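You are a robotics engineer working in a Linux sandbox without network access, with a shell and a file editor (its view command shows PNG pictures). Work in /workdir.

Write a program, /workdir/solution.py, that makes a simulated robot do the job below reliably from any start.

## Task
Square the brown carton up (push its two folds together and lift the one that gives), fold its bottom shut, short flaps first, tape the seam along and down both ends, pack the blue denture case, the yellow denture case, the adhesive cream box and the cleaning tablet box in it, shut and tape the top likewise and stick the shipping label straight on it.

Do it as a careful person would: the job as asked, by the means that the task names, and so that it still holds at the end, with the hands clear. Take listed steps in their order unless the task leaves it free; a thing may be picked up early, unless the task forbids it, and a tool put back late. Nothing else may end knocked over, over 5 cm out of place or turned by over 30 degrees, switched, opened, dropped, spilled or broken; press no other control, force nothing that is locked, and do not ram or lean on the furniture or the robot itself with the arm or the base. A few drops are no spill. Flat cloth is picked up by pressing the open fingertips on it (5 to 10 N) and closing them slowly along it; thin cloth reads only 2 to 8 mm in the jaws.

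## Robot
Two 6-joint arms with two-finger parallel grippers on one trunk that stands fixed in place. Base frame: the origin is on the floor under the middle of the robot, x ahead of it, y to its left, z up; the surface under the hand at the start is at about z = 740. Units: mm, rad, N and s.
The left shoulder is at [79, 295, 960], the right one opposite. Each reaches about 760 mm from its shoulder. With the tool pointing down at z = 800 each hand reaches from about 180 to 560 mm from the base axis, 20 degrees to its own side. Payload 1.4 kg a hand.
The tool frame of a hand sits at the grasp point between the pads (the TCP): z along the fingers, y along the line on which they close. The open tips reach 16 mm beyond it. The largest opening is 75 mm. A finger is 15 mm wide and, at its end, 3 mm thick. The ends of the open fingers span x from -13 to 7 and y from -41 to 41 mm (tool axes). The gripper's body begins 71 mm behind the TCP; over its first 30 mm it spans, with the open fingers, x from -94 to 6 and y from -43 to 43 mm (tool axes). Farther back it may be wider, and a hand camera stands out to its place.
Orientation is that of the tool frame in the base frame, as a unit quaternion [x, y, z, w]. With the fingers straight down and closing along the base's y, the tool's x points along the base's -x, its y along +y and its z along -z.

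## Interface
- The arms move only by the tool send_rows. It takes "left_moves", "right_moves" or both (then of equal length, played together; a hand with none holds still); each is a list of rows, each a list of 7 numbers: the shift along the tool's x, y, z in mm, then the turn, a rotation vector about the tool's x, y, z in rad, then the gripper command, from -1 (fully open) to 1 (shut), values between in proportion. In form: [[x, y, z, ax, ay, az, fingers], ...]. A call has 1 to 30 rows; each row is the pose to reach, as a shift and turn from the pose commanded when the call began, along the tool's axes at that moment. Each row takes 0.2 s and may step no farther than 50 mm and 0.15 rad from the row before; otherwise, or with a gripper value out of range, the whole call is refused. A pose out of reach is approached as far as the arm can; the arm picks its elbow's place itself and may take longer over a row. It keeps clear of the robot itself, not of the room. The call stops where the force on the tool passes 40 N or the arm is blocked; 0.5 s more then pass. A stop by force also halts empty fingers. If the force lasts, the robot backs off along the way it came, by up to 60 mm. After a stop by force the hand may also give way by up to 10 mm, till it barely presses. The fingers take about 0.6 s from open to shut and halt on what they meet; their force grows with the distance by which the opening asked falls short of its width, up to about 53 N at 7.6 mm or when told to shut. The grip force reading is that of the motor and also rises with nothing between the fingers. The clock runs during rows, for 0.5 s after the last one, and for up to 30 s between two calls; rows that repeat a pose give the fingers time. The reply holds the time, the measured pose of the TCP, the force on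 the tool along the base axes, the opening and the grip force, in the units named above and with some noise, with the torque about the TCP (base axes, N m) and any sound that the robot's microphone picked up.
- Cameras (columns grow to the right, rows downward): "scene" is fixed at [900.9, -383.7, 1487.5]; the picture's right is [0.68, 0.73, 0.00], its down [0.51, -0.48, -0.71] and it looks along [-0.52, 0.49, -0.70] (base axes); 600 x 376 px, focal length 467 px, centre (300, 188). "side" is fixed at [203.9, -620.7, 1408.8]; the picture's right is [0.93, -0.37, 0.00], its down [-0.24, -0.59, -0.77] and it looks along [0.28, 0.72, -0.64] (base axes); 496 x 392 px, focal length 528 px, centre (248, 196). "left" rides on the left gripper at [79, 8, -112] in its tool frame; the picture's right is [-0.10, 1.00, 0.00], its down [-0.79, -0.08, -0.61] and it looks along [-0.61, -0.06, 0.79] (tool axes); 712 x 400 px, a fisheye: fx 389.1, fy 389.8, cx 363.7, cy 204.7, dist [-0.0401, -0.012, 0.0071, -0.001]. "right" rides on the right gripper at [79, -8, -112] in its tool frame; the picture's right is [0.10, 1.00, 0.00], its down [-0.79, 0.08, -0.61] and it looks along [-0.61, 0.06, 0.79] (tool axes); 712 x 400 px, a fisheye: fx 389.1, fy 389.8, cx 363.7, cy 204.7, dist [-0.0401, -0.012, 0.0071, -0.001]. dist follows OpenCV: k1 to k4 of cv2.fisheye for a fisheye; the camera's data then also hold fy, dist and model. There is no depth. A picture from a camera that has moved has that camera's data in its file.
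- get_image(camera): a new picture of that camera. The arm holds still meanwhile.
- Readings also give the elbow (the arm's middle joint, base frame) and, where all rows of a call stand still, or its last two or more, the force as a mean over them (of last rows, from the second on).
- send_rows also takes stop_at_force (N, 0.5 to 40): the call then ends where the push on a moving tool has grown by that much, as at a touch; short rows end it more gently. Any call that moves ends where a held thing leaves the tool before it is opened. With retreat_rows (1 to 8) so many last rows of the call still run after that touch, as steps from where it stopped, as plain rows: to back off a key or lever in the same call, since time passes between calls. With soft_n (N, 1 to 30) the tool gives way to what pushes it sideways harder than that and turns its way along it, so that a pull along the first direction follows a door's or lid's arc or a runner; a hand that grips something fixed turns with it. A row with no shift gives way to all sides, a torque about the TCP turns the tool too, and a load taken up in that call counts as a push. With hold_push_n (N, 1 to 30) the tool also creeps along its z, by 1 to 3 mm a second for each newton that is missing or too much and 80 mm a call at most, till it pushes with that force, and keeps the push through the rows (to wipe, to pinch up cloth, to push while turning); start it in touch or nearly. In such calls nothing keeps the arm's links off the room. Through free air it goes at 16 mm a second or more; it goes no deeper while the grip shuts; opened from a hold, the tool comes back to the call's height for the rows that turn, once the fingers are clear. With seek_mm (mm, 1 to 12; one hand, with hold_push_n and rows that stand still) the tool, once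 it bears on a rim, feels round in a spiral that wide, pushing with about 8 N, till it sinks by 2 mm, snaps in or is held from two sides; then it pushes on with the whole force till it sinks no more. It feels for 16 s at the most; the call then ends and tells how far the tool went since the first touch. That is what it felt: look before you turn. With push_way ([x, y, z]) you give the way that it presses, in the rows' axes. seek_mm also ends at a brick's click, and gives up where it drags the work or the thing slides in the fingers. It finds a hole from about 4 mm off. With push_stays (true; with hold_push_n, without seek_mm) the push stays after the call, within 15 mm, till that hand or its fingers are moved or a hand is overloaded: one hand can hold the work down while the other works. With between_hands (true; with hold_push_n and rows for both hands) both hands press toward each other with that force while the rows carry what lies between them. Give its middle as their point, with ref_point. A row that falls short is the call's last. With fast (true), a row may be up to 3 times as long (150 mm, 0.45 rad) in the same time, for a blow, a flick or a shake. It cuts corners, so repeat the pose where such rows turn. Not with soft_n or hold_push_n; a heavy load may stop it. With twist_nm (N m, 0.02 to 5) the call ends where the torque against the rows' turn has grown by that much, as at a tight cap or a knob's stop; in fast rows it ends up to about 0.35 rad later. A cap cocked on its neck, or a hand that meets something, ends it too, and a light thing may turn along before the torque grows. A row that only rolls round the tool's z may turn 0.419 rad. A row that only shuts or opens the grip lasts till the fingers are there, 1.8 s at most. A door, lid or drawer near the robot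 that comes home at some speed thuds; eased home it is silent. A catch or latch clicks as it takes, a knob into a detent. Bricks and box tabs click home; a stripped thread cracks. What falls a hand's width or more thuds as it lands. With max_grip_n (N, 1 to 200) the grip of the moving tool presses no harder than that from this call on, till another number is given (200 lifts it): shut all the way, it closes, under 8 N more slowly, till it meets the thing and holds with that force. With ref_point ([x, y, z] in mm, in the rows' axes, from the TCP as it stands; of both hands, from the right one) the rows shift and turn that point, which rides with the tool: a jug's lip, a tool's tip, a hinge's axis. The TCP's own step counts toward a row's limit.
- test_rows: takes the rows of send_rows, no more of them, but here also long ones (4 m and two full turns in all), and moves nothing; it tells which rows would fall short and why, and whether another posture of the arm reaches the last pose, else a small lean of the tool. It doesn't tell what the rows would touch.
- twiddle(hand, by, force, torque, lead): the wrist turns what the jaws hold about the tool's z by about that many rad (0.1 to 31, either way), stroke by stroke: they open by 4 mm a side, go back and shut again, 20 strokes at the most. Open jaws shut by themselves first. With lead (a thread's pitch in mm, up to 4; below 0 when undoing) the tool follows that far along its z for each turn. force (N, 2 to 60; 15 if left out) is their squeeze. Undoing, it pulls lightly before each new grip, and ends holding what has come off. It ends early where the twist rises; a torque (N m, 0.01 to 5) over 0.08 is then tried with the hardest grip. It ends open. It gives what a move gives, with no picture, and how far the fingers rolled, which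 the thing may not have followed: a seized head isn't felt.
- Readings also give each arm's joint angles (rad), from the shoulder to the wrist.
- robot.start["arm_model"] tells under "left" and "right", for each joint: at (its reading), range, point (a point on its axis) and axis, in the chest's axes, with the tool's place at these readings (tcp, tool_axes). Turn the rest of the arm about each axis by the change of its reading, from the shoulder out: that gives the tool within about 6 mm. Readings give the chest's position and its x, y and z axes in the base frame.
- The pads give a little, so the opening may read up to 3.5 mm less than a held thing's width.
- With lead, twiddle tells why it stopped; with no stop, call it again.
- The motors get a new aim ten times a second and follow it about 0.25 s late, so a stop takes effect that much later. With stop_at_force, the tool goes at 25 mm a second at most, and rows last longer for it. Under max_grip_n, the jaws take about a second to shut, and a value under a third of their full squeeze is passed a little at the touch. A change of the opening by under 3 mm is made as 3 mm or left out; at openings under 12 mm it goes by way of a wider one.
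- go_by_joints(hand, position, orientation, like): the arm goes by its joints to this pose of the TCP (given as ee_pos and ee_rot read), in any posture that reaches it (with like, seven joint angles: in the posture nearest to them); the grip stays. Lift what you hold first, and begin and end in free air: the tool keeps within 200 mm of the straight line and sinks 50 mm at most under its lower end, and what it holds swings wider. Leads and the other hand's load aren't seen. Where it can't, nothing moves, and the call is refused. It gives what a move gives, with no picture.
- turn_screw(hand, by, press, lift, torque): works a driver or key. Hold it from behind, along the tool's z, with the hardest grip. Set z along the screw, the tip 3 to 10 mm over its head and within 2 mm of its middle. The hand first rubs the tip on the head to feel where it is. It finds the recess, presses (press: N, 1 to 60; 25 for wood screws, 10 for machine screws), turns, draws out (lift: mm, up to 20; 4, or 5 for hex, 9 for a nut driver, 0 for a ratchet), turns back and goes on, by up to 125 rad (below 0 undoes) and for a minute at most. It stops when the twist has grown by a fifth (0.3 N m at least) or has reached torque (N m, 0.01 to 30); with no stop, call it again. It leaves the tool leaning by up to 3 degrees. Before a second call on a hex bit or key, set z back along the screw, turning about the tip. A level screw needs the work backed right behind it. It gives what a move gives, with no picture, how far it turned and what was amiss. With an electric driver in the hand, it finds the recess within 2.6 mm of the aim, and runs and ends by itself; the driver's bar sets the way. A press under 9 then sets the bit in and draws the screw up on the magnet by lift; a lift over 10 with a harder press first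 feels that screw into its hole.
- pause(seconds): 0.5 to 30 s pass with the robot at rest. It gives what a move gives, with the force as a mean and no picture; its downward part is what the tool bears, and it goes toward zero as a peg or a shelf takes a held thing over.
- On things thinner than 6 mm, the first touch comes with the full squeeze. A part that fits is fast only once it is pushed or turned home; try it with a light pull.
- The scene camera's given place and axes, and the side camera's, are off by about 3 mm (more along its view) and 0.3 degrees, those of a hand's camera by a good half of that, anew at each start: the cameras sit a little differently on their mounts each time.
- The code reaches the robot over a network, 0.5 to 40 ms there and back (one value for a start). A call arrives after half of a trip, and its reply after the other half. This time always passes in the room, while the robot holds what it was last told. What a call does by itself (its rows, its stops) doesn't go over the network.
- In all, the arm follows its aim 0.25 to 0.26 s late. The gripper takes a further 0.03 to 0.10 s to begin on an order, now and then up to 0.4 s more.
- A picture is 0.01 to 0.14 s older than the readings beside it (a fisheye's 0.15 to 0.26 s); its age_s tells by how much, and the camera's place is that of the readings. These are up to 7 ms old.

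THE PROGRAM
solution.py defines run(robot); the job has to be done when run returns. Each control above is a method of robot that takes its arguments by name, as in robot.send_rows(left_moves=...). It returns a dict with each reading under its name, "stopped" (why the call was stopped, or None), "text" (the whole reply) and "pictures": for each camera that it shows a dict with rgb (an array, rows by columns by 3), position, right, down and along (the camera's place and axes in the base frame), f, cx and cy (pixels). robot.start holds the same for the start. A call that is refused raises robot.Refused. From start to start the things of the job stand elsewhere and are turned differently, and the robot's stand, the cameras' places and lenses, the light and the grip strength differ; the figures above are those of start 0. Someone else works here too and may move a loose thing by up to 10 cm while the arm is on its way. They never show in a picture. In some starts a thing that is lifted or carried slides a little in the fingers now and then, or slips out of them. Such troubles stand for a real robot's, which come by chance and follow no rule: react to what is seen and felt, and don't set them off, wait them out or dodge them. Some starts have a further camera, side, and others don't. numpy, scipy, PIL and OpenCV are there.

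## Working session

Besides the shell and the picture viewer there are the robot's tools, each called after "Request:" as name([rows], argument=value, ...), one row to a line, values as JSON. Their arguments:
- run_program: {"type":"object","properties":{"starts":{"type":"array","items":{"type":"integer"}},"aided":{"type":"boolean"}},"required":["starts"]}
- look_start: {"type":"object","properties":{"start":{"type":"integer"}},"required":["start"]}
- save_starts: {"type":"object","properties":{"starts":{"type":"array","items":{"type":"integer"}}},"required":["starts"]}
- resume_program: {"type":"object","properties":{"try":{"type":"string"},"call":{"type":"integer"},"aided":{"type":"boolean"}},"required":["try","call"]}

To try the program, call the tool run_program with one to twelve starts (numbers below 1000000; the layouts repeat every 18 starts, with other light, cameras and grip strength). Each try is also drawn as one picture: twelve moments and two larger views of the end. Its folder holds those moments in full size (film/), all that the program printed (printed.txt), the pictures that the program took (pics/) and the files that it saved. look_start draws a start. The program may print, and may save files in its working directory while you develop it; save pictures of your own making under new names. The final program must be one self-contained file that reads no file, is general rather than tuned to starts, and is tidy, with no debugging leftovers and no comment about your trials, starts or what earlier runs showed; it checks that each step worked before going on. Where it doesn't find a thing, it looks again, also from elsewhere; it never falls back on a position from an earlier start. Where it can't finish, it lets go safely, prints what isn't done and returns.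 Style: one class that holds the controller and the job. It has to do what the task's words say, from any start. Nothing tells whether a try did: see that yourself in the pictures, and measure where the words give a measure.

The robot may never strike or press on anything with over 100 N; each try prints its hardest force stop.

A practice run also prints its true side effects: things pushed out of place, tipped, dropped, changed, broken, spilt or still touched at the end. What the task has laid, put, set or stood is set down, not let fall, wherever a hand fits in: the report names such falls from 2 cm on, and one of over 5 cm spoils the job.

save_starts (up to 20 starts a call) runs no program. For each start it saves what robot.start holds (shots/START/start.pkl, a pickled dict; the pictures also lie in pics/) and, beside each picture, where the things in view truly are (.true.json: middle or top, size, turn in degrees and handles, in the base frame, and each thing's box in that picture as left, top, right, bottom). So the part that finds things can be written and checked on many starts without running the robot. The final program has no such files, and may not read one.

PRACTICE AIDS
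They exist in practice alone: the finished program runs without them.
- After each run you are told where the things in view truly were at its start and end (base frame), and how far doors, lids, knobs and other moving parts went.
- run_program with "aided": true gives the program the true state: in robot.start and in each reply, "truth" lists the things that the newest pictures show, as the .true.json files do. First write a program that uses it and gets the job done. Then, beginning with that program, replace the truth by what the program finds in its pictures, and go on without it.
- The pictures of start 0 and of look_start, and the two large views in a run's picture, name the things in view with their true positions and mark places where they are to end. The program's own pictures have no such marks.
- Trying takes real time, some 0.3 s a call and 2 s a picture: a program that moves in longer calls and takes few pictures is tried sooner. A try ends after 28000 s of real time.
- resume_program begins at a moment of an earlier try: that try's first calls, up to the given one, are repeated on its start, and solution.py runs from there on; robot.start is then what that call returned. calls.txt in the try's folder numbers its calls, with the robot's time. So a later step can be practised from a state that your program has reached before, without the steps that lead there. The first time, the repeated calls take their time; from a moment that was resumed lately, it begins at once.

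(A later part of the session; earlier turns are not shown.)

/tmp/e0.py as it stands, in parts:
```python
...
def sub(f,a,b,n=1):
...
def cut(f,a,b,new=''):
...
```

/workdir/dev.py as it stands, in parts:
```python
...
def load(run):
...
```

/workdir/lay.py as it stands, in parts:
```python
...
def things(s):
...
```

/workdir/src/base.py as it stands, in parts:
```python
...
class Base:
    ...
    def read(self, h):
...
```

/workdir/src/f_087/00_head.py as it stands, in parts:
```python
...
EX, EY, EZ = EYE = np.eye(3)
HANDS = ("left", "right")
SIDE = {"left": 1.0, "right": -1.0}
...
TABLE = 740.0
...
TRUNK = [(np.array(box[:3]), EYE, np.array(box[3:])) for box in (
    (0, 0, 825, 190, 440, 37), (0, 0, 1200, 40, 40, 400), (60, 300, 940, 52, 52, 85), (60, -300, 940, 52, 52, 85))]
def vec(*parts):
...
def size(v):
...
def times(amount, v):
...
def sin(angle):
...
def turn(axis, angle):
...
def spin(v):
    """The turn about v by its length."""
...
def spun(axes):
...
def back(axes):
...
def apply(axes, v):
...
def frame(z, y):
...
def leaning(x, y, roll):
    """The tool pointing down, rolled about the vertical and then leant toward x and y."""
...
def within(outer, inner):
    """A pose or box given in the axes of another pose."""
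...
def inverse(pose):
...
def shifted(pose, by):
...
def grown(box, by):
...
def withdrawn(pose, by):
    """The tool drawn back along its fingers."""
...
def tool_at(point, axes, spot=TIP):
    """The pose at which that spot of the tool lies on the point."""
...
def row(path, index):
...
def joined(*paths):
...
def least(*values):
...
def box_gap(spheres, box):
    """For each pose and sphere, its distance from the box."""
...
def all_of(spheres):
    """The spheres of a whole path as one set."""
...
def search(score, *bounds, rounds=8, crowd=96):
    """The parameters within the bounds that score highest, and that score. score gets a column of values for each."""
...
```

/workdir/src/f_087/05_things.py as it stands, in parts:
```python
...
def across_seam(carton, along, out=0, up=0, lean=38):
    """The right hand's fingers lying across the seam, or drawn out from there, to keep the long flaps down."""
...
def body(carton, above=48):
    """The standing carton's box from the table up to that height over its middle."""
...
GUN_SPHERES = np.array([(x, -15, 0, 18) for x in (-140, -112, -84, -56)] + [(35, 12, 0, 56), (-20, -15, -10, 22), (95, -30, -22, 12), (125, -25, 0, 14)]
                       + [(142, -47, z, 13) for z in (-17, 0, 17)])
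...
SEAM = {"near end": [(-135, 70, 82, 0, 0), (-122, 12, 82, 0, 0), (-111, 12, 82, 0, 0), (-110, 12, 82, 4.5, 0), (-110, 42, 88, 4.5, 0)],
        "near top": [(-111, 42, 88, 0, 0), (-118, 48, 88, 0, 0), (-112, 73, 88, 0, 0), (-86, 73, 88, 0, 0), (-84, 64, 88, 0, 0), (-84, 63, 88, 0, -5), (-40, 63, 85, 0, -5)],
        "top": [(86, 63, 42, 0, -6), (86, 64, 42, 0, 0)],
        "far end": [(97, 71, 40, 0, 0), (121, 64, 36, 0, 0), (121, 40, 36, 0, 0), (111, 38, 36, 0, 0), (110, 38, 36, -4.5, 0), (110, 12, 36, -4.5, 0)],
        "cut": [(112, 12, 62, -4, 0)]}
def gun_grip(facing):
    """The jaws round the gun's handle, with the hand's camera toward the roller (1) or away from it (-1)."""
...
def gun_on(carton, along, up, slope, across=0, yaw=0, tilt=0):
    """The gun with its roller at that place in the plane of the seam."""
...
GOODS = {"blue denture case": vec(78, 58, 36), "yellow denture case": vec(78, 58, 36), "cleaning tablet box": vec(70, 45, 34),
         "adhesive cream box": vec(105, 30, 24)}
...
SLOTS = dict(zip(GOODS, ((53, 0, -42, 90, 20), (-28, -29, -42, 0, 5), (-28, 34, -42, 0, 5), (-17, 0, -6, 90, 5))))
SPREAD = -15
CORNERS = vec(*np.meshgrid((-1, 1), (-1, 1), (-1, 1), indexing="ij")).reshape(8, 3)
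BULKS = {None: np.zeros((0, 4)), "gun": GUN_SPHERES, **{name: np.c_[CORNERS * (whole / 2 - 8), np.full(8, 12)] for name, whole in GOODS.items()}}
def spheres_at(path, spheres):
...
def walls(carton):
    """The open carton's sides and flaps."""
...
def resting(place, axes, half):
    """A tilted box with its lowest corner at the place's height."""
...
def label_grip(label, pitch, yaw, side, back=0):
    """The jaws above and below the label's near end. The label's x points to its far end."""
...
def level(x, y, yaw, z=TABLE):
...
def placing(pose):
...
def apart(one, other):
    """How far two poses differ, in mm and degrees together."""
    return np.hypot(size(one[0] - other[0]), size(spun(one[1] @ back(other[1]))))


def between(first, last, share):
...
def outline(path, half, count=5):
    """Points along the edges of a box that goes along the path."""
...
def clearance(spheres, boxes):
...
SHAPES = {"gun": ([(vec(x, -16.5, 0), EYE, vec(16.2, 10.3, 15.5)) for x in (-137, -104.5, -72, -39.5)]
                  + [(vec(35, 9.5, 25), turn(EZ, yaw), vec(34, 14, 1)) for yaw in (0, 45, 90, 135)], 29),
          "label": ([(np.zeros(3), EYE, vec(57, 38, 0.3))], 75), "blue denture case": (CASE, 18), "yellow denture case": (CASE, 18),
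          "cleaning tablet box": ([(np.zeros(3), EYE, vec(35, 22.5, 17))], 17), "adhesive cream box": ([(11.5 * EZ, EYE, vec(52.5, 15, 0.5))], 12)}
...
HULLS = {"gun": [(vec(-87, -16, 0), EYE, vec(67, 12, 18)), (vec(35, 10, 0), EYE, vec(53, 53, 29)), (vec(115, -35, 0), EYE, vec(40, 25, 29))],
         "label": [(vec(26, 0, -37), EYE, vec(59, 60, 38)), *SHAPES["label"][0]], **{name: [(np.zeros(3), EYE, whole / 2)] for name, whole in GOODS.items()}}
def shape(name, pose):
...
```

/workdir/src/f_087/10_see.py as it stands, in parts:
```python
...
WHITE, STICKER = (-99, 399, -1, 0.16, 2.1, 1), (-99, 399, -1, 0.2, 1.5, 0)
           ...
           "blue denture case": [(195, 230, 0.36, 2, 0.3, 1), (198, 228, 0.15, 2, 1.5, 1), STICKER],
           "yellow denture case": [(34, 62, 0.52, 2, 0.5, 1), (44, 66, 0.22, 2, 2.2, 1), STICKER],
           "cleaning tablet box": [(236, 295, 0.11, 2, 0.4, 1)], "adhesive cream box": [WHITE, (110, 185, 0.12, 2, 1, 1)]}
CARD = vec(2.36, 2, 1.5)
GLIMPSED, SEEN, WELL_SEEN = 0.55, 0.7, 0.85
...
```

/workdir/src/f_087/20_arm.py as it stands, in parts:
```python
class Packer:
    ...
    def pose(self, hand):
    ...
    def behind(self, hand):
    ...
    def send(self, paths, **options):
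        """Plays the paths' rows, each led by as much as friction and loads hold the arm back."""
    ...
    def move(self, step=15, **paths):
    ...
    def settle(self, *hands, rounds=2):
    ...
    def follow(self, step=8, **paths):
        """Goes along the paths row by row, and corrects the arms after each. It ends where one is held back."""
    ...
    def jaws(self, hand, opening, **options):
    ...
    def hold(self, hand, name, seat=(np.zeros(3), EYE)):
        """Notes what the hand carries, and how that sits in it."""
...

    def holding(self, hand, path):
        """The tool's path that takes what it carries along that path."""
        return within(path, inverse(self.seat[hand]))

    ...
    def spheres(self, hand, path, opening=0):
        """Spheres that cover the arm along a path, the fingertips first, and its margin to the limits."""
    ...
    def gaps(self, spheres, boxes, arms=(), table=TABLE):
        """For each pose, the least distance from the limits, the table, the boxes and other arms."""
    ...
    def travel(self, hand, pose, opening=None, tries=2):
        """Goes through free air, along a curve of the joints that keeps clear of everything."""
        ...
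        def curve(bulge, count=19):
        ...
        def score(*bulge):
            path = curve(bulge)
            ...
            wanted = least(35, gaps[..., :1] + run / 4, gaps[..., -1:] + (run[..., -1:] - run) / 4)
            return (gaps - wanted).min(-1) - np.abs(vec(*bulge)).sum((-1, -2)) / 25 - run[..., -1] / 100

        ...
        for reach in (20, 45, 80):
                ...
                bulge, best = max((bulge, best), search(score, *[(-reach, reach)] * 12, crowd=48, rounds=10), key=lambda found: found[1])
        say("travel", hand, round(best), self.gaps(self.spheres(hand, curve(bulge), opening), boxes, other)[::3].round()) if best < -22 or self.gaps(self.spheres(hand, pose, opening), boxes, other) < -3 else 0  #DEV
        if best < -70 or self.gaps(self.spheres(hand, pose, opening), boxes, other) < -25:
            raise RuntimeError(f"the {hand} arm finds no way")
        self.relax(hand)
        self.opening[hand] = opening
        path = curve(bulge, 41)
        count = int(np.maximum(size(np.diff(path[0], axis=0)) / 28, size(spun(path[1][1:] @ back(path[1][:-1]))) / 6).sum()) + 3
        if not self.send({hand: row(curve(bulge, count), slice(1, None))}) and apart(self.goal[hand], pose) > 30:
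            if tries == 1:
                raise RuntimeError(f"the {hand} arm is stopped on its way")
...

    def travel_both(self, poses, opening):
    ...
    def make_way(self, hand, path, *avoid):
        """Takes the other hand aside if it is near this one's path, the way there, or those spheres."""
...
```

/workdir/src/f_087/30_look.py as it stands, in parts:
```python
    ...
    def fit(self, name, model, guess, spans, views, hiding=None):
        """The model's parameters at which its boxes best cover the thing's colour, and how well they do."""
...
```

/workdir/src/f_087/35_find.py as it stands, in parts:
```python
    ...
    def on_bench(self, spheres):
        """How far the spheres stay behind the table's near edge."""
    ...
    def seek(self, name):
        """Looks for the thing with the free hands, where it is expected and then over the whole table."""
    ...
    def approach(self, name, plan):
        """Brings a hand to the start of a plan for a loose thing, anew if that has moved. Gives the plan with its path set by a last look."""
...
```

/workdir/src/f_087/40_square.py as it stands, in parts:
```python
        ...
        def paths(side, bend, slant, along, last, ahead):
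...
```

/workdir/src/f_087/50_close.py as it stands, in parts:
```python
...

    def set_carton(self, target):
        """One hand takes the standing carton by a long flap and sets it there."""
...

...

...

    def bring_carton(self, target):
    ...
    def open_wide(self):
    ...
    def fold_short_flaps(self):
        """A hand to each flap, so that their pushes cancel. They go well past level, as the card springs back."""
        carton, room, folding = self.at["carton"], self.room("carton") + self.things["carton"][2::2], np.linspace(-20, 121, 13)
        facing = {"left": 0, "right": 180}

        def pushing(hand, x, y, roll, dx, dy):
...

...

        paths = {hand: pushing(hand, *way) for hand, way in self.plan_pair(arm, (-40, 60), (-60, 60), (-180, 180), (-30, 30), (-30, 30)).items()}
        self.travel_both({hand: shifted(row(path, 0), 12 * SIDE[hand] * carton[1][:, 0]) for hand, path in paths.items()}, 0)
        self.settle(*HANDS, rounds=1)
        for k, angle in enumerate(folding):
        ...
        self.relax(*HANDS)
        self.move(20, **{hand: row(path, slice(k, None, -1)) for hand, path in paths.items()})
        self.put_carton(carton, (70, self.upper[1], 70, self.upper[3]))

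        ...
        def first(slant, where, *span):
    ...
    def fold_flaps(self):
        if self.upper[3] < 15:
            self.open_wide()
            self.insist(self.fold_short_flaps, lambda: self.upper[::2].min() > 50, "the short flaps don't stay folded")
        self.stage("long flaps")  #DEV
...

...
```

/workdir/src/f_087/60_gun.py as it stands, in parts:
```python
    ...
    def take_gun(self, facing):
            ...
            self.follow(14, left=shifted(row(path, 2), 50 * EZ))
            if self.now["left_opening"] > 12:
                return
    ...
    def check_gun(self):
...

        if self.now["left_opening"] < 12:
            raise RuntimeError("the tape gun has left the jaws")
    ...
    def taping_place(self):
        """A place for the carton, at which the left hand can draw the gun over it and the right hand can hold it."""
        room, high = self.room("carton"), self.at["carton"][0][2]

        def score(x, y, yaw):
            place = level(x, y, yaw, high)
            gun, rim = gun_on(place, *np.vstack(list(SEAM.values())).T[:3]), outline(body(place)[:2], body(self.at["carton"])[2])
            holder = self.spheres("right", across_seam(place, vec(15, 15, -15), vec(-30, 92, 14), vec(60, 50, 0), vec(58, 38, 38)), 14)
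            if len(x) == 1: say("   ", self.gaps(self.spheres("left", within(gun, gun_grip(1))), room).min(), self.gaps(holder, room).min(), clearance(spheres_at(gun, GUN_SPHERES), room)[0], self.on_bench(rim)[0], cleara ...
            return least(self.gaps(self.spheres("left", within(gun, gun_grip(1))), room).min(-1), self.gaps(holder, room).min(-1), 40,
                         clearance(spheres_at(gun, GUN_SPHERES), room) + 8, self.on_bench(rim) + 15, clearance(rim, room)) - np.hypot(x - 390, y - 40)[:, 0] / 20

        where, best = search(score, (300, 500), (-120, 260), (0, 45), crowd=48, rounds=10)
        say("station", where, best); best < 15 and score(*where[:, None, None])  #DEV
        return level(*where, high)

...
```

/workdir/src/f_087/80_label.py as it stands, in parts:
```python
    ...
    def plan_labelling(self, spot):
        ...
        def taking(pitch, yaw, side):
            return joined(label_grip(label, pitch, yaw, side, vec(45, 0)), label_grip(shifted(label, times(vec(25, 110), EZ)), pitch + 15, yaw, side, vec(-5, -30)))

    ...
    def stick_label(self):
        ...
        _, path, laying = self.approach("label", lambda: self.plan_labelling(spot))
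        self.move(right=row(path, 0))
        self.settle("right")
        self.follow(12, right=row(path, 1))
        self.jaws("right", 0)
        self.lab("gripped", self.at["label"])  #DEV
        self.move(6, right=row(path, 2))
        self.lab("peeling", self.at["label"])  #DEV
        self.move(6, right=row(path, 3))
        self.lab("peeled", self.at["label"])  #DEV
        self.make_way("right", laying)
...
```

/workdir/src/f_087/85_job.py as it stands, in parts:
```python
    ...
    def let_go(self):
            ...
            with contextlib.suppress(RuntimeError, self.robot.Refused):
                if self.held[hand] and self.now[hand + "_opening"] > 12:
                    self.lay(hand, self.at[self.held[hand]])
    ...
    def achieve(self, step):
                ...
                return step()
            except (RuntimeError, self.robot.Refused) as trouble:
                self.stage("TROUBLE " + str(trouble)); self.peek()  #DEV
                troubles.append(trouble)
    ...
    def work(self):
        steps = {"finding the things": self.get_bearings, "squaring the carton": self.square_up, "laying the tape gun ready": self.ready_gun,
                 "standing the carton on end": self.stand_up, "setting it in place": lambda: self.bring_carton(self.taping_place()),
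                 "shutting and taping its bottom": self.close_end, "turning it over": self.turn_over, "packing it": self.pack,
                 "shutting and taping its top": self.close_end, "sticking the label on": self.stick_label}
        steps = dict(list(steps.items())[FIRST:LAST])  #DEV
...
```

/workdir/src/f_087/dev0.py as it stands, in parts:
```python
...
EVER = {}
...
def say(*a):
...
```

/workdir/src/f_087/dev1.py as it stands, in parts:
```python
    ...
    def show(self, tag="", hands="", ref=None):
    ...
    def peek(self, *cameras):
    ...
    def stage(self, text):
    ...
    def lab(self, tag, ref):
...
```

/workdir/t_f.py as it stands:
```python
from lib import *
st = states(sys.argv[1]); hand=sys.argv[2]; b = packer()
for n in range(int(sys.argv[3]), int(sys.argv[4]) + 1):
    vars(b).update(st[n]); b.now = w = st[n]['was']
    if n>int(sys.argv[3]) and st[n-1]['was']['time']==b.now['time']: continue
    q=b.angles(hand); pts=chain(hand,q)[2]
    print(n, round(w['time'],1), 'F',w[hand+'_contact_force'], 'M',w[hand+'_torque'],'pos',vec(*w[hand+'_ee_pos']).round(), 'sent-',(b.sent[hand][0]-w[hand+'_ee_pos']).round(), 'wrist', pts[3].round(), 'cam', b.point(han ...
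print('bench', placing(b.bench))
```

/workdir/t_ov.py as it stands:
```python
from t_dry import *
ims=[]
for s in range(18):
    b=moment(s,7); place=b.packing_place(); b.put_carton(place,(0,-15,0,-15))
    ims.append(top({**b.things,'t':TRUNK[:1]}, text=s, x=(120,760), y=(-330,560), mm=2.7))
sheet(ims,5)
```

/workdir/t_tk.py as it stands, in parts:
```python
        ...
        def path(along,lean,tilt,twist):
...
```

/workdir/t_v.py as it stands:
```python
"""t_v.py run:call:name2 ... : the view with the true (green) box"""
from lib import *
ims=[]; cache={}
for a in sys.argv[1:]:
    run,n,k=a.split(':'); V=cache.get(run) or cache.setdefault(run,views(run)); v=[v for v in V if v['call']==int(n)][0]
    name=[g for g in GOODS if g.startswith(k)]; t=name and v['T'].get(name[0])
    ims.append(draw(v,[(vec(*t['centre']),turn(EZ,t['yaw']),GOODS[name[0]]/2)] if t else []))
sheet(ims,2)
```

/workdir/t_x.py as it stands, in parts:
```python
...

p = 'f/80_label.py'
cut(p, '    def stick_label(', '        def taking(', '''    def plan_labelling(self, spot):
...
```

View /workdir/v/a.png

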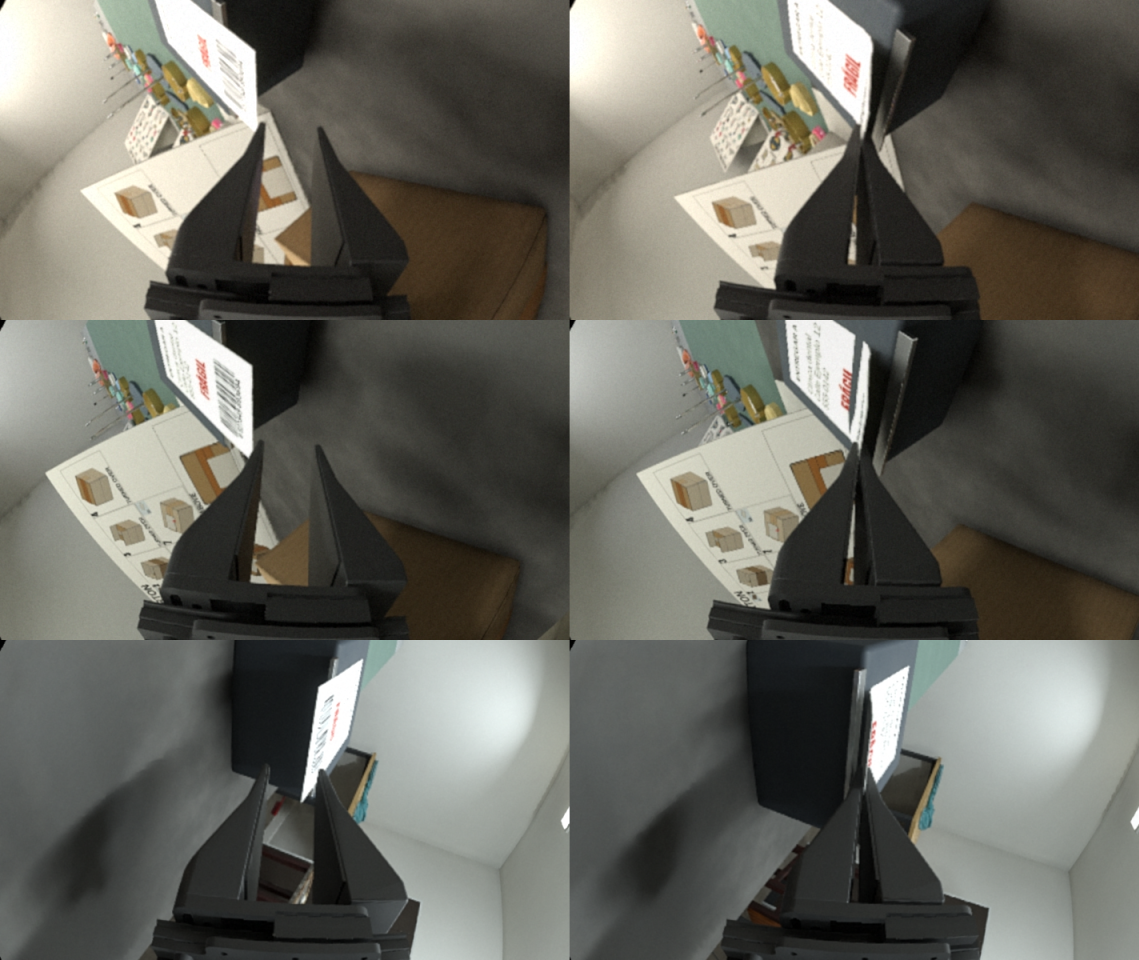

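```bash
cd /workdir
cat > e1.py <<'E'
exec(open('/workdir/e0.py').read())
sub('10_see','''[(34, 62, 0.52, 2, 0.5, 1), (44, 66, 0.22, 2, 2.2, 1), STICKER],
           "cleaning tablet box": [(236, 295, 0.11, 2, 0.4, 1)], "adhesive cream box"''','''[(34, 62, 0.52, 2, 0.5, 1), (30, 62, 0.8, 2, 0.4, 1), (44, 66, 0.22, 2, 2.2, 1), STICKER],
           "cleaning tablet box": [(236, 330, 0.11, 2, 0.2, 1)], "adhesive cream box"''')
sub('05_things','''np.hypot(size(one[0] - other[0]), size(spun(one[1] @ back(other[1]))))''','''np.hypot(size(one[0] - other[0]), 2 * size(spun(one[1] @ back(other[1]))))''')
# travel
sub('20_arm','''            return (gaps - wanted).min(-1) - np.abs''','''            return ((gaps - wanted) * 50 / (wanted.clip(5) + 15)).min(-1) - np.abs''')
sub('20_arm','''        if best < -70 or''','''        if best < -100 or''')
cut('20_arm','''        path = curve(bulge, 41)''','''            if tries == 1:''','''        path = curve(bulge, 201)
        pace = (self.gaps(self.spheres(hand, path, opening), boxes, other)[1:] / 35).clip(0.35, 1)
        spent = np.cumsum(np.maximum(size(np.diff(path[0], axis=0)) / 28, size(spun(path[1][1:] @ back(path[1][:-1]))) / 6) / pace + 0.015)
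        marks = np.searchsorted(spent, np.linspace(0, spent[-1], int(spent[-1]) + 1)[1:]) + 1
        if not self.send({hand: row(path, marks)}) and apart(self.goal[hand], pose) > 30:
''')
sub('20_arm','''say("travel", hand, round(best), self.gaps(self.spheres(hand, curve(bulge), opening), boxes, other)[::3].round()) if best < -22 or self.gaps(self.spheres(hand, pose, opening), boxes, other) < -3 else 0  #DEV''',
 '''G = self.gaps(self.spheres(hand, curve(bulge, 61), opening), boxes, other); say("travel", hand, round(best), vec(G[0], G.min(), G[-1]).round()) if best < -30 or G[-1] < -3 or G.min() < min(G[0], G[-1], 15) - 3 else 0  #DEV''')
# short flaps
sub('50_close','''        self.travel_both({hand: shifted(row(path, 0), 12 * SIDE[hand] * carton[1][:, 0]) for hand, path in paths.items()}, 0)
''','''        entering = {hand: shifted(row(path, 0), apply(carton[1], vec(12 * SIDE[hand], 0, vec(55, 0)))) for hand, path in paths.items()}
        self.travel_both({hand: row(path, 0) for hand, path in entering.items()}, 0)
        self.move(10, **entering)
''')
sub('50_close','''        self.move(20, **{hand: row(path, slice(k, None, -1)) for hand, path in paths.items()})
''','''        self.move(20, **{hand: joined(row(path, slice(k, None, -1)), row(entering[hand], 0)) for hand, path in paths.items()})
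''')
sub('50_close','''        """A hand to each flap, so that their pushes cancel. They go well past level, as the card springs back."""
''','''        """A hand to each flap, so that their pushes cancel. They go well past level, as the card springs back."""
        self.bring_carton(self.taping_place())
        self.open_wide()
''')
sub('50_close','''        if self.upper[3] < 15:
            self.open_wide()
''','''        if self.upper[3] < 15:
''')
sub('50_close','''    def set_carton(self, target):''','''    def carton_room(self, x, y, yaw):
        """How much room the standing carton has on its way to that place."""
        *pose, half = body(self.at["carton"], 118)
        way, room = between(pose, level(x, y, yaw, pose[0][2]), vec(0.3, 0.65, 1)), self.room("carton")
        return least(clearance(outline(way, half), room), self.on_bench(outline(row(way, [-1]), half, 2)) + 20,
                     clearance((np.array([[box[0] for box in room]]), 15), [(*way, half)]))

    def set_carton(self, target):''')
cut('60_gun','''        room, high = self.room("carton"), self.at["carton"][0][2]''','''        where, best = search(score, (300, 500)''','''        room, high = self.room("carton"), self.at["carton"][0][2]
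        taking = all_of(self.spheres("left", joined(*(within(self.at["gun"], gun_grip(facing)) for facing in (1, -1))), 55))

        def score(x, y, yaw):
            place = level(x, y, yaw, high)
            gun = gun_on(place, *np.vstack(list(SEAM.values())).T[:3])
            holder = self.spheres("right", across_seam(place, vec(15, 15, -15), vec(-30, 92, 14), vec(60, 50, 0), vec(58, 38, 38)), 14)
            if len(x) == 1: say("   ", self.gaps(self.spheres("left", within(gun, gun_grip(1))), room).min(), self.gaps(holder, room).min(), clearance(spheres_at(gun, GUN_SPHERES), room)[0], self.carton_room(x, y, yaw)[0], clearance(taking, [body(place, 100)])[0])  #DEV
            return least(self.gaps(self.spheres("left", within(gun, gun_grip(1))), room).min(-1), self.gaps(holder, room).min(-1), 40,
                         clearance(spheres_at(gun, GUN_SPHERES), room) + 8, self.carton_room(x, y, yaw), clearance(taking, [body(place, 100)])) \\
                - (np.hypot(x - 390, y - 40) / 20 + abs(yaw - 28) / 5)[:, 0]

''')
sub('85_job','''"standing the carton on end": self.stand_up, "setting it in place": lambda: self.bring_carton(self.taping_place()),
''','''"standing the carton on end": self.stand_up,
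                 "nothing": lambda: None,  #DEV
''')
sub('85_job','''            except (RuntimeError, self.robot.Refused) as trouble:
                self.stage("TROUBLE " + str(trouble)); self.peek()  #DEV''','''            except Exception as trouble:
                if type(trouble) is not RuntimeError: import traceback; say("CRASH", traceback.format_exc())  #DEV
                self.stage("TROUBLE " + str(trouble)); self.peek()  #DEV''')
# label
sub('80_label','''            return joined(label_grip(label, pitch, yaw, side, vec(45, 0)), label_grip(shifted(label, times(vec(25, 110), EZ)), pitch + 15, yaw, side, vec(-5, -30)))''',
'''            lifts = vec(80, 0, 0, 0, 25, 110) + sin(pitch) * vec(0, 0, 0, 21, 21, 0)
            return label_grip(shifted(label, times(lifts, EZ)), pitch + vec(15, 0, 0, 0, 15, 15), yaw, side, vec(30, 45, 0, -2, -5, -30))''')
sub('80_label','''        self.move(right=row(path, 0))
        self.settle("right")
        self.follow(12, right=row(path, 1))
''','''        self.move(right=row(path, 1))
        self.settle("right")
        self.follow(12, right=row(path, [2, 3]))
''')
sub('80_label','''        self.move(6, right=row(path, 2))
        self.lab("peeling", self.at["label"])  #DEV
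        self.move(6, right=row(path, 3))
''','''        self.move(6, right=row(path, [4, 5]))
''')
E
python e1.py && cat > f/70_pack.py <<'E'

    # Packing

    def plan_taking(self, name, room, freedom, laying, *bounds):
        """Ways to pick a box up and to bring it down the path that laying gives and scores, the best first.
        Each has the room that it leaves, the hand, its opening, its two paths and that of the box."""
        box, plans = within(self.at[name], HULLS[name][0]), []
        half, wide = box[2], min(75, 2 * box[2][1] + 20 + 6 * freedom)
        reaches = vec(half[0] / 3, 55 / freedom ** 0.8, 6 * freedom, 12) * freedom
        for hand, facing, flip in itertools.product(HANDS, (0, 180), (0, 180)[:len(bounds) + 1]):
            def plan(along, lean, tilt, twist, *way):
                grip = tool_at(vec(along, 0, half[2] - 12 - abs(tilt) * half[1] / 90), turn(EY, lean) @ frame(-EZ, EY))
                taking = within((box[0], box[1] @ turn(EZ, facing + twist) @ turn(EX, tilt)), grip)
                taking = shifted(withdrawn(taking, vec(60, 14, 0, 20)), times(vec(0, 0, 0, 45), EZ))
                arm, (laid, boxes, liking) = self.spheres(hand, taking, wide), laying(flip, tilt, *way)
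                setting, corners = within(laid, grip), spheres_at(laid, np.c_[CORNERS * half, np.zeros(8)])
                rooms = (least(self.gaps(arm, room, table=TABLE - 5).min(-1) - 3, 3 * box_gap(arm, box)[:, 1:3].min((-1, -2)) - 9, 12),
                         least(3 * self.gaps(self.spheres(hand, setting, 2 * half[1] + 8), boxes, table=TABLE - 5).min(-1) - 3, clearance(corners, boxes) + 4, 12))
                return sum(rooms) + liking - (abs(along) / 8 + abs(lean) / 20 + abs(tilt) / 4 + abs(twist) / 6)[:, 0], least(*rooms), taking, setting, laid

            if size((box[0] - vec(60, 300 * SIDE[hand], 0))[:2]) < 620 + 70 * freedom:
                way, best = search(lambda *way: plan(*way)[0], *zip(-reaches, reaches), *bounds, crowd=64, rounds=12)
                _, (spare,), *paths = plan(*way[:, None, None])
                plans.append((best, spare, hand, wide, *((places[0], axes[0]) for places, axes in map(rows, paths))))
                if getattr(self, "loud", 0): say("    ", hand, facing, flip, way.round(), best, spare)  #DEV
        return [plan[1:] for plan in sorted(plans, key=lambda plan: -plan[0])] or [(-np.inf,)]

    def plan_packing(self, name):
        carton, (*slot, yaw, play), half, out = self.at["carton"], SLOTS[name], GOODS[name] / 2, np.linspace(0, 1, 6)

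        def laying(flip, slant, tilt, pitch, slide, *entry):
            axes = turn(EZ, yaw + flip) @ spin(vec(tilt * (1 - out / 2), pitch, 0))
            low = np.maximum(apply(np.abs(axes), half)[..., 2] + 2, half[2] + (16 if slot[2] < -40 else 8))
            places = times(1 - out, vec(*slot) + times(slide, turn(EZ, yaw)[:, 0])) + times(out, vec(*entry, 135))
            return within(carton, (places + times(low, EZ), axes)), self.room(name, "carton") + walls(carton), 0

        return self.plan_taking(name, self.room(name), 1, laying, (-27, 27), (-10, 10), (-play, play), (-50, 50), (-30, 30))[0]

    def plan_fetching(self, name):
        """A way to set a box down where a hand can take it from straight above."""
        room, half = self.room(name), GOODS[name] / 2

        def laying(flip, slant, u, v, yaw):
            laid = resting(within(self.bench, (vec(u, v, vec(2, 60)), EYE))[0], turn(EZ, yaw + flip) @ turn(EX, slant / 2), half)
            above = laid[0][:, :1], leaning(0, 0, yaw + vec(0, 180))
            spare = np.max([self.gaps(self.spheres(hand, above, 75), room, table=0) for hand in HANDS], (0, 2))
            return laid, [grown(box, 12) for box in room], least(spare, self.on_bench(outline(laid, half, 2)), 25)

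        return self.plan_taking(name, room, 2, laying, (-120, 150), (-340, 300), (-110, 110))[0]

    def packing_place(self, name):
        """A place for the open carton between the arms, which leaves a hand room to take that box."""
        room, high = self.room(name, "carton"), self.at["carton"][0][2]
        takes = self.plan_taking(name, room, 2, lambda flip, tilt: ((vec(*self.goal["left"][0][:2], 0 * tilt + 1000), EYE), TRUNK, 0))
E
sed -n 1,12p e0.py
```

```text
import sys; sys.path.insert(0,'/workdir')
import re
def sub(f,a,b,n=1):
    p='/workdir/f/'+f+'.py'; s=open(p).read(); assert s.count(a)>=1,(f,a); assert n!=1 or s.count(a)==1,(f,a,s.count(a)); open(p,'w').write(s.replace(a,b))
def cut(f,a,b,new=''):
    p='/workdir/f/'+f+'.py'; s=open(p).read(); i=s.index(a); j=s.index(b,i) if b else len(s); open(p,'w').write(s[:i]+new+s[j:]); return s[i:j]
```

```bash
cd /workdir && cat > f/70_pack.py <<'E'

    # Packing

    def plan_taking(self, name, room, freedom, rest, *bounds):
        """The best way to pick a box up and to do the rest. freedom limits how far the jaws are off its middle, lean, tilt and twist.
        Gives the room to spare, the hand, its opening and its path, and what rest gives besides its own room and its liking."""
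        box, plans = within(self.at[name], HULLS[name][0]), []
        half, wide = box[2], min(75, 2 * box[2][1] + 14 + freedom[3])
        for hand, facing, flip in itertools.product(HANDS, (0, 180), (0, 180)):
            def plan(along, lean, tilt, twist, *way):
                grip = tool_at(vec(along, 0, half[2] - 12 - abs(tilt) * half[1] / 90), turn(EY, lean) @ frame(-EZ, EY))
                path = within((box[0], box[1] @ turn(EZ, facing + twist) @ turn(EX, tilt)), grip)
                path = shifted(withdrawn(path, vec(60, 14, 0, 20)), times(vec(0, 0, 0, 45), EZ))
                arm = self.spheres(hand, path, wide)
                own = least(self.gaps(arm, room, table=TABLE - 5).min(-1) - 3, 3 * box_gap(arm, box)[:, 1:3].min((-1, -2)) - 9, 12)
                spare, liking, *more = rest(hand, arm, grip, flip, tilt, *way)
                return own + spare + liking - (abs(along) / 8 + abs(lean) / 20 + abs(tilt) / 4 + abs(twist) / 6)[:, 0], least(own, spare), path, *more

            if size((box[0] - vec(60, 300 * SIDE[hand], 0))[:2]) < 760:
                way, best = search(lambda *way: plan(*way)[0], *((-most, most) for most in freedom), *bounds, crowd=64, rounds=12)
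                _, (spare,), *paths = plan(*way[:, None, None])
                plans.append((best, spare, hand, wide, *((places[0], axes[0]) for places, axes in map(rows, paths))))
                if getattr(self, "loud", 0): say("    ", hand, facing, flip, way.round(), best, spare)  #DEV
        if not plans:
            raise RuntimeError(f"the {name} is out of reach")
        return max(plans, key=lambda plan: plan[0])[1:]

    def setting_room(self, hand, name, grip, laid, boxes):
        """The room to spare for a box that goes along a path, and for the hand that holds it."""
        arm = self.spheres(hand, within(laid, grip), GOODS[name][1] + 8)
        return least(3 * self.gaps(arm, boxes, table=TABLE - 5).min(-1) - 3, clearance(outline(laid, GOODS[name] / 2, 2), boxes) + 4, 12)

    def plan_packing(self, name):
        carton, (*slot, yaw, play), half, out = self.at["carton"], SLOTS[name], GOODS[name] / 2, np.linspace(0, 1, 6)
        boxes = self.room(name, "carton") + walls(carton)

        def rest(hand, arm, grip, flip, slant, tilt, pitch, slide, *entry):
            axes = turn(EZ, yaw + flip) @ spin(vec(tilt * (1 - out / 2), pitch, 0))
            low = np.maximum(apply(np.abs(axes), half)[..., 2] + 2, half[2] + (16 if slot[2] < -40 else 8))
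            places = times(1 - out, vec(*slot) + times(slide, turn(EZ, yaw)[:, 0])) + times(out, vec(*entry, 135))
            laid = within(carton, (places + times(low, EZ), axes))
            return self.setting_room(hand, name, grip, laid, boxes), 0, within(laid, grip), laid

        return self.plan_taking(name, self.room(name), (15, 45, 6, 12), rest, (-27, 27), (-10, 10), (-play, play), (-50, 50), (-30, 30))

    def plan_fetching(self, name):
        """A way to set a box down where a hand can take it from straight above."""
        room, half = self.room(name), GOODS[name] / 2

        def rest(hand, arm, grip, flip, tilt, u, v, yaw):
            laid = resting(within(self.bench, (vec(u, v, vec(2, 60)), EYE))[0], turn(EZ, yaw + flip) @ turn(EX, tilt / 2), half)
            above = np.max([self.gaps(self.spheres(either, (laid[0][:, :1], leaning(0, 0, yaw + vec(0, 180))), 75), room, table=0) for either in HANDS], (0, 2))
            spare = least(self.setting_room(hand, name, grip, laid, [grown(box, 12) for box in room]), self.on_bench(outline(laid, half, 2)))
            return spare, least(above, 25), within(laid, grip), laid

        return self.plan_taking(name, room, LOOSE_GRIP, rest, (-120, 150), (-340, 300), (-110, 110))

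    def packing_place(self, name):
        """A place for the open carton between the arms, which leaves a hand room to take that box."""
        def rest(hand, arm, grip, flip, tilt, x, y, yaw):
            place = level(x, y, yaw, self.at["carton"][0][2])
            spare = least(self.carton_room(x, y, yaw), clearance(arm, [grown(body(place, 118), vec(0, 18, 0))]), 20)
            return spare, -(np.hypot(x - 340, y - 50) / 15 + abs(yaw - 39) / 4)[:, 0], place

        return row(self.plan_taking(name, self.room(name, "carton"), LOOSE_GRIP, rest, (290, 480), (-160, 300), (10, 70))[-1], 0)

    def plan_box(self, name, needed):
        """The way into the carton if it has the needed room, else perhaps one to a better place; and which of them it is.
        The carton is moved first where that helps."""
        spare, *plan = self.plan_packing(name)
        say("plan", name, plan[0], spare)  #DEV
        if spare < 5:
            self.bring_carton(self.packing_place(name))
            self.open_wide()
            spare, *plan = self.plan_packing(name)
            say("plan", name, plan[0], spare)  #DEV
        if spare < needed:
            easier, *other = self.plan_fetching(name)
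            say("fetch", other[0], easier)  #DEV
            if easier > max(spare + 2, -12):
                return *other, False
        if spare < -12:
            raise RuntimeError(f"there is no room to take the {name}")
        return *plan, True

    def carry(self, name, needed):
        """Takes a box into the carton, or to a better place. Tells whether it was let go in the carton."""
        hand, taking, setting, laid, packing = self.approach(name, lambda: self.plan_box(name, needed))
        upper = np.arange(len(setting[0]) // 2, len(setting[0]))
        self.make_way(hand, row(setting, [-1, 0]))
        self.follow(20, **{hand: withdrawn(row(taking, 2), vec(55, 22))})
        self.move(5, **{hand: row(taking, 2)})
        self.settle(hand, rounds=1)
        self.show("at " + name, hand[0], self.at[name])  #DEV
        if self.behind(hand) > 12 or not GOODS[name][2] - 6 < self.jaws(hand, 0, max_grip_n=12) < GOODS[name][1] + 12:
            say("MISSED", self.now[hand + "_opening"])  #DEV
            self.jaws(hand, 75, max_grip_n=200)
            self.move(**{hand: row(taking, 0)})
            return False
        say("width", self.now[hand + "_opening"])  #DEV
        self.hold(hand, name, within(inverse(row(setting, 0)), row(laid, 0)))
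        self.move(8, **{hand: row(taking, 3)})
        if self.grips(hand):
            self.travel(hand, row(setting, -1))
        arrived = self.grips(hand)
        if arrived:
            self.settle(hand, rounds=1)
            if not (self.follow(30, **{hand: row(setting, upper[::-1])}) and self.move(9, **{hand: row(setting, 0)}) and self.behind(hand) < 22 - 2 * needed):
                self.move(12, **{hand: row(setting, upper)})
                raise RuntimeError(f"the {name} doesn't go down")
            self.show("down", hand[0], self.at["carton"])  #DEV
            self.peek(hand); say("     item", (EVER[name]["centre"] - row(laid, 0)[0]) @ self.at["carton"][1], EVER[name]["tilt"])  #DEV
            self.at[name] = level(*placing(row(laid, 0)), TABLE + SHAPES[name][1])
            self.jaws(hand, GOODS[name][1] + (8 if packing else 16))
            self.move(12, **{hand: setting})
        self.hold(hand, None)
        self.jaws(hand, GOODS[name][1] + 16, max_grip_n=200)
        return arrived and packing

    def spot_inside(self, name, views):
        """Where a box best shows in the carton, in the carton's axes, and how well."""
        x, y, under, yaw, _ = SLOTS[name]

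        def pose(*place):
            return level(*place, under + SHAPES[name][1])

        place, quality = self.fit(name, lambda *place: shape(name, within(self.at["carton"], pose(*place))), (x, y, yaw), (45, 35, 40), views, walls(self.at["carton"]))
        say("     in", place, "q%d" % (100 * quality))  #DEV
        return pose(*place), quality

    def pack(self):
        """The easiest of the three lower boxes goes in first; the last box lies on them."""
        self.open_wide()
        demands = {name: [-12, -12, -6, -3, 0, 3] for name in GOODS}
        while waiting := [name for name in GOODS if name not in self.load]:
            name = waiting[0] if len(waiting) < 3 else max(waiting[:-1], key=lambda name: self.plan_packing(name)[0])
            if not demands[name]:
                raise RuntimeError(f"the {name} can't be taken")
            self.stage(name)  #DEV
            packed = self.carry(name, demands[name].pop())
            pose, quality = self.spot_inside(name, self.seek("carton"))
            if packed or quality > SEEN:
                self.load[name], self.things[name] = pose, []
            else:
                self.seek(name)
            say("  inside", *(((EVER[n]["centre"] - self.at["carton"][0]) @ self.at["carton"][1]).round() for n in self.load), [round(EVER[n]["tilt"]) for n in self.load])  #DEV
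E
cat > e1.py <<'E'
exec(open('/workdir/e0.py').read())
sub('05_things','''SPREAD = -15
''','''LOOSE_GRIP = (26, 62, 22, 26)
SPREAD = -15
''')
sub('20_arm','''    def holding(self, hand, path):''','''    def grips(self, hand):
        return self.now[hand + "_opening"] > 12

    def holding(self, hand, path):''')
sub('60_gun','''            if self.now["left_opening"] > 12:''','''            if self.grips("left"):''')
sub('60_gun','''        if self.now["left_opening"] < 12:''','''        if not self.grips("left"):''')
sub('85_job','''self.now[hand + "_opening"] > 12''','''self.grips(hand)''')
E
python e1.py; ./r.sh 0 11; cat dry.sh ds.sh; cat fake.py | head -50; time python t_dry.py 9 2>&1 | tail -70 | cut -c1-150
```

```text
#!/bin/bash
# dry.sh first last layouts... : plans offline in a copy, output in dry/N.txt
cd /workdir; rm -rf /tmp/dry; mkdir -p /tmp/dry; cp solution.py lib.py fake.py t_dry.py bench.pkl /tmp/dry; ln -s /workdir/shots /tmp/dry/shots; cd /tmp/dry
a=$1; b=$2; shift; shift
echo $@ | tr ' ' '\n' | OMP_NUM_THREADS=1 OPENBLAS_NUM_THREADS=1 xargs -P ${P:-2} -I{} sh -c "nice python3 -c 'from t_dry import *; dry({}, $a, $b)' > /workdir/dry/{}.txt 2>&1"
#!/bin/bash
cd /workdir; for n in ${@:-$(seq 0 17)}; do echo -n "$n: "; python3 - $n <<'P'
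import sys,re
out=[]; L=open('dry/%s.txt'%sys.argv[1]).read().split('\n'); h=[]; pair=[]
for l in L:
    w=l.split()
    if not w or w[:2]==['label','at']: continue
    if w[0]=='hoist': h.append(float(w[-1]))
    elif w[0]=='pair':
        pair.append(float(w[-1]))
        if len(pair)%4==0 and min(pair[-2:])<4: out.append('pair%d:%d'%(len(pair)//4,min(pair[-2:])))
    elif w[0] in('squaring','station','set','long','second','pinch','label','rub') and float(w[-1])<5: out.append(w[0]+':'+w[-1])
    elif w[0]=='plan': out.append(w[1][:2]+w[-2][0].upper()+':%d'%float(w[-1]))
    elif w[0]=='fetch': out.append('f%s:%d'%(w[1][0].upper(),float(w[-1])))
    elif w[0]=='travel': out.append('T%s%s'%(w[1][0],w[2])+re.sub(r'\.? +',',',l[l.index('['):]))
    elif 'TROUBLE' in l or 'Error' in l: out.append('!'+' '.join(w[4:] if 'TROUBLE' in l else w))
print('hoist:%d'%max(h+[-20]),*out, '' if 'return gun' in ' '.join(L) else 'UNFINISHED')
P
done
"""An ideal robot for offline use."""
import sys, json, time, pickle, numpy as np
from scipy.spatial.transform import Rotation as Rot
class Fake:
    Refused = KeyError
    def __init__(s, start=5):
        s.start = pickle.load(open('shots/%d/start.pkl' % start, 'rb'))
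        s.P = {h: (np.array(s.start[h + '_ee_pos']), Rot.from_quat(s.start[h + '_ee_rot']).as_matrix()) for h in ('left', 'right')}; s.truth = []; s.t = 0
    def reply(s):
        import solution as S
        r = dict(stopped=None, text="", pictures=s.start['pictures'], truth=s.truth, time=s.t)
        for h, (p, R) in s.P.items():
            r.update({h + "_ee_pos": list(p), h + "_ee_rot": list(Rot.from_matrix(R).as_quat()), h + "_opening": 31.0, h + "_grip_force": 0, h + "_contact_force": [0, 0, 0],
                      h + "_joint angles": np.insert(np.radians(S.solve(h, (p, R))[0]), 2, 0)})
        return r
    def send_rows(s, left_moves=None, right_moves=None, **k):
        s.t += 0.5 + 0.2 * len(left_moves or right_moves)
        for h, m in (("left", left_moves), ("right", right_moves)):
            if m:
                a = np.vstack([np.zeros(7), m]); assert len(m) <= 30 and np.linalg.norm(np.diff(a[:, :3], axis=0), axis=1).max() < 50
                assert (Rot.from_rotvec(a[1:, 3:6]) * Rot.from_rotvec(a[:-1, 3:6]).inv()).magnitude().max() < .15
                p, R = s.P[h]; s.P[h] = p + R @ m[-1][:3], R @ Rot.from_rotvec(m[-1][3:6]).as_matrix()
        return s.reply()
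    def go_by_joints(s, hand, position, orientation, **k):
        s.P[hand] = np.array(position), Rot.from_quat(orientation).as_matrix(); return s.reply()
    def pause(s, seconds): s.t += seconds; return s.reply()
    def get_image(s, **k): return s.reply()
    hand, taking, setting, laid, packing = self.approach(name, lambda: self.plan_box(name, needed))
                                           ~~~~~~~~~~~~~^^^^^^^^^^^^^^^^^^^^^^^^^^^^^^^^^^^^^^^^^^^
  File "/workdir/solution.py", line 1217, in approach
    before, (hand, opening, path, *rest) = self.at[name], plan()
                                                          ~~~~^^
  File "/workdir/solution.py", line 1890, in <lambda>
    hand, taking, setting, laid, packing = self.approach(name, lambda: self.plan_box(name, needed))
                                                                       ~~~~~~~~~~~~~^^^^^^^^^^^^^^
  File "/workdir/solution.py", line 1875, in plan_box
    self.bring_carton(self.packing_place(name))
                      ~~~~~~~~~~~~~~~~~~^^^^^^
  File "/workdir/solution.py", line 1867, in packing_place
    return row(self.plan_taking(name, self.room(name, "carton"), LOOSE_GRIP, rest, (290, 480), (-160, 300), (10, 70))[-1], 0)
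               ~~~~~~~~~~~~~~~~^^^^^^^^^^^^^^^^^^^^^^^^^^^^^^^^^^^^^^^^^^^^^^^^^^^^^^^^^^^^^^^^^^^^^^^^^^^^^^^^^^^^^^
  File "/workdir/solution.py", line 1822, in plan_taking
    way, best = search(lambda *way: plan(*way)[0], *((-most, most) for most in freedom), *bounds, crowd=64, rounds=12)
                ~~~~~~^^^^^^^^^^^^^^^^^^^^^^^^^^^^^^^^^^^^^^^^^^^^^^^^^^^^^^^^^^^^^^^^^^^^^^^^^^^^^^^^^^^^^^^^^^^^^^^^
  File "/workdir/solution.py", line 252, in search
    scores = score(*tried.T[..., None])
  File "/workdir/solution.py", line 1822, in <lambda>
    way, best = search(lambda *way: plan(*way)[0], *((-most, most) for most in freedom), *bounds, crowd=64, rounds=12)
                                    ~~~~^^^^^^
  File "/workdir/solution.py", line 1818, in plan
    spare, liking, *more = rest(hand, arm, grip, flip, tilt, *way)
                           ~~~~^^^^^^^^^^^^^^^^^^^^^^^^^^^^^^^^^^^
  File "/workdir/solution.py", line 1864, in rest
    spare = least(self.carton_room(x, y, yaw), clearance(arm, [grown(body(place, 118), vec(0, 18, 0))]), 20)
                                               ~~~~~~~~~^^^^^^^^^^^^^^^^^^^^^^^^^^^^^^^^^^^^^^^^^^^^^^^
  File "/workdir/solution.py", line 384, in clearance
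    return least(*(box_gap(spheres, box).min((-1, -2)) for box in boxes))
  File "/workdir/solution.py", line 384, in <genexpr>
    return least(*(box_gap(spheres, box).min((-1, -2)) for box in boxes))
                   ~~~~~~~^^^^^^^^^^^^^^
  File "/workdir/solution.py", line 233, in box_gap
    local = np.abs((spheres[0] - np.asarray(box[0])[..., None, :]) @ box[1]) - box[2]
            ~~~~~~~~~~~~~~~~~~~~~~~~~~~~~~~~~~~~~~~~~~~~~~~~~~~~~~~~~~~~~~~~~^~~~~~~~
ValueError: operands could not be broadcast together with shapes (256,4,57,3) (256,1,3) 

STAGE 159 251s TROUBLE operands could not be broadcast together with shapes (256,4,57,3) (256,1,3) 
Not done, as operands could not be broadcast together with shapes (256,4,57,3) (256,1,3) : packing it
STAGE 161 254s FAILED operands could not be broadcast together with shapes (256,4,57,3) (256,1,3) 
STAGE 161 254s END
STAGE 161 254s the long flaps don't stay folded
STAGE 161 254s the short flaps don't stay folded
station [437.9  38.2  22. ] 24.2
STAGE 161 254s the carton doesn't get to its place
set [437.9  38.2  22. ] left 25.0
pair left [  -2.4  -31.4 -111.2   -7.1    4.9] 11.4
pair right [ 19.9   1.8 151.8 -11.9  18.1] 12.9
pair left [  -2.6  -32.4 -112.3   -6.6    6.9] 11.2
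pair right [ 16.9   3.8 138.4  -6.5  22.2] 11.7
travel left -11 [45. -5. -5.]
STAGE 194 317s long flaps
station [437.9  38.2  22. ] 24.2
long [ 73.4 -75.  -30.7   1.   17.9] 14.4
second [ -0.4  14.8 -21.9  -0.9  -4.7   1.7] 13.4
STAGE 244 373s hold
STAGE 262 395s take gun
STAGE 274 411s tape
  held 277 [0. 0. 0.] q60 [ 292.7  -28.9 1047.3]
TAPED  /  /  /  / 
STAGE 358 504s END
STAGE 358 504s label
label [17.4 34.9  0.  -0.9] 16.5
   label at [0. 0. 0.] q60
rub [1.9 0.  1. ] 13.0
   label at [0. 0. 0.] q60
STAGE 416 582s return gun
STAGE 438 611s END
200 s real 611 s sim
real	3m20.226s
user	3m9.020s
sys	0m9.872s
```

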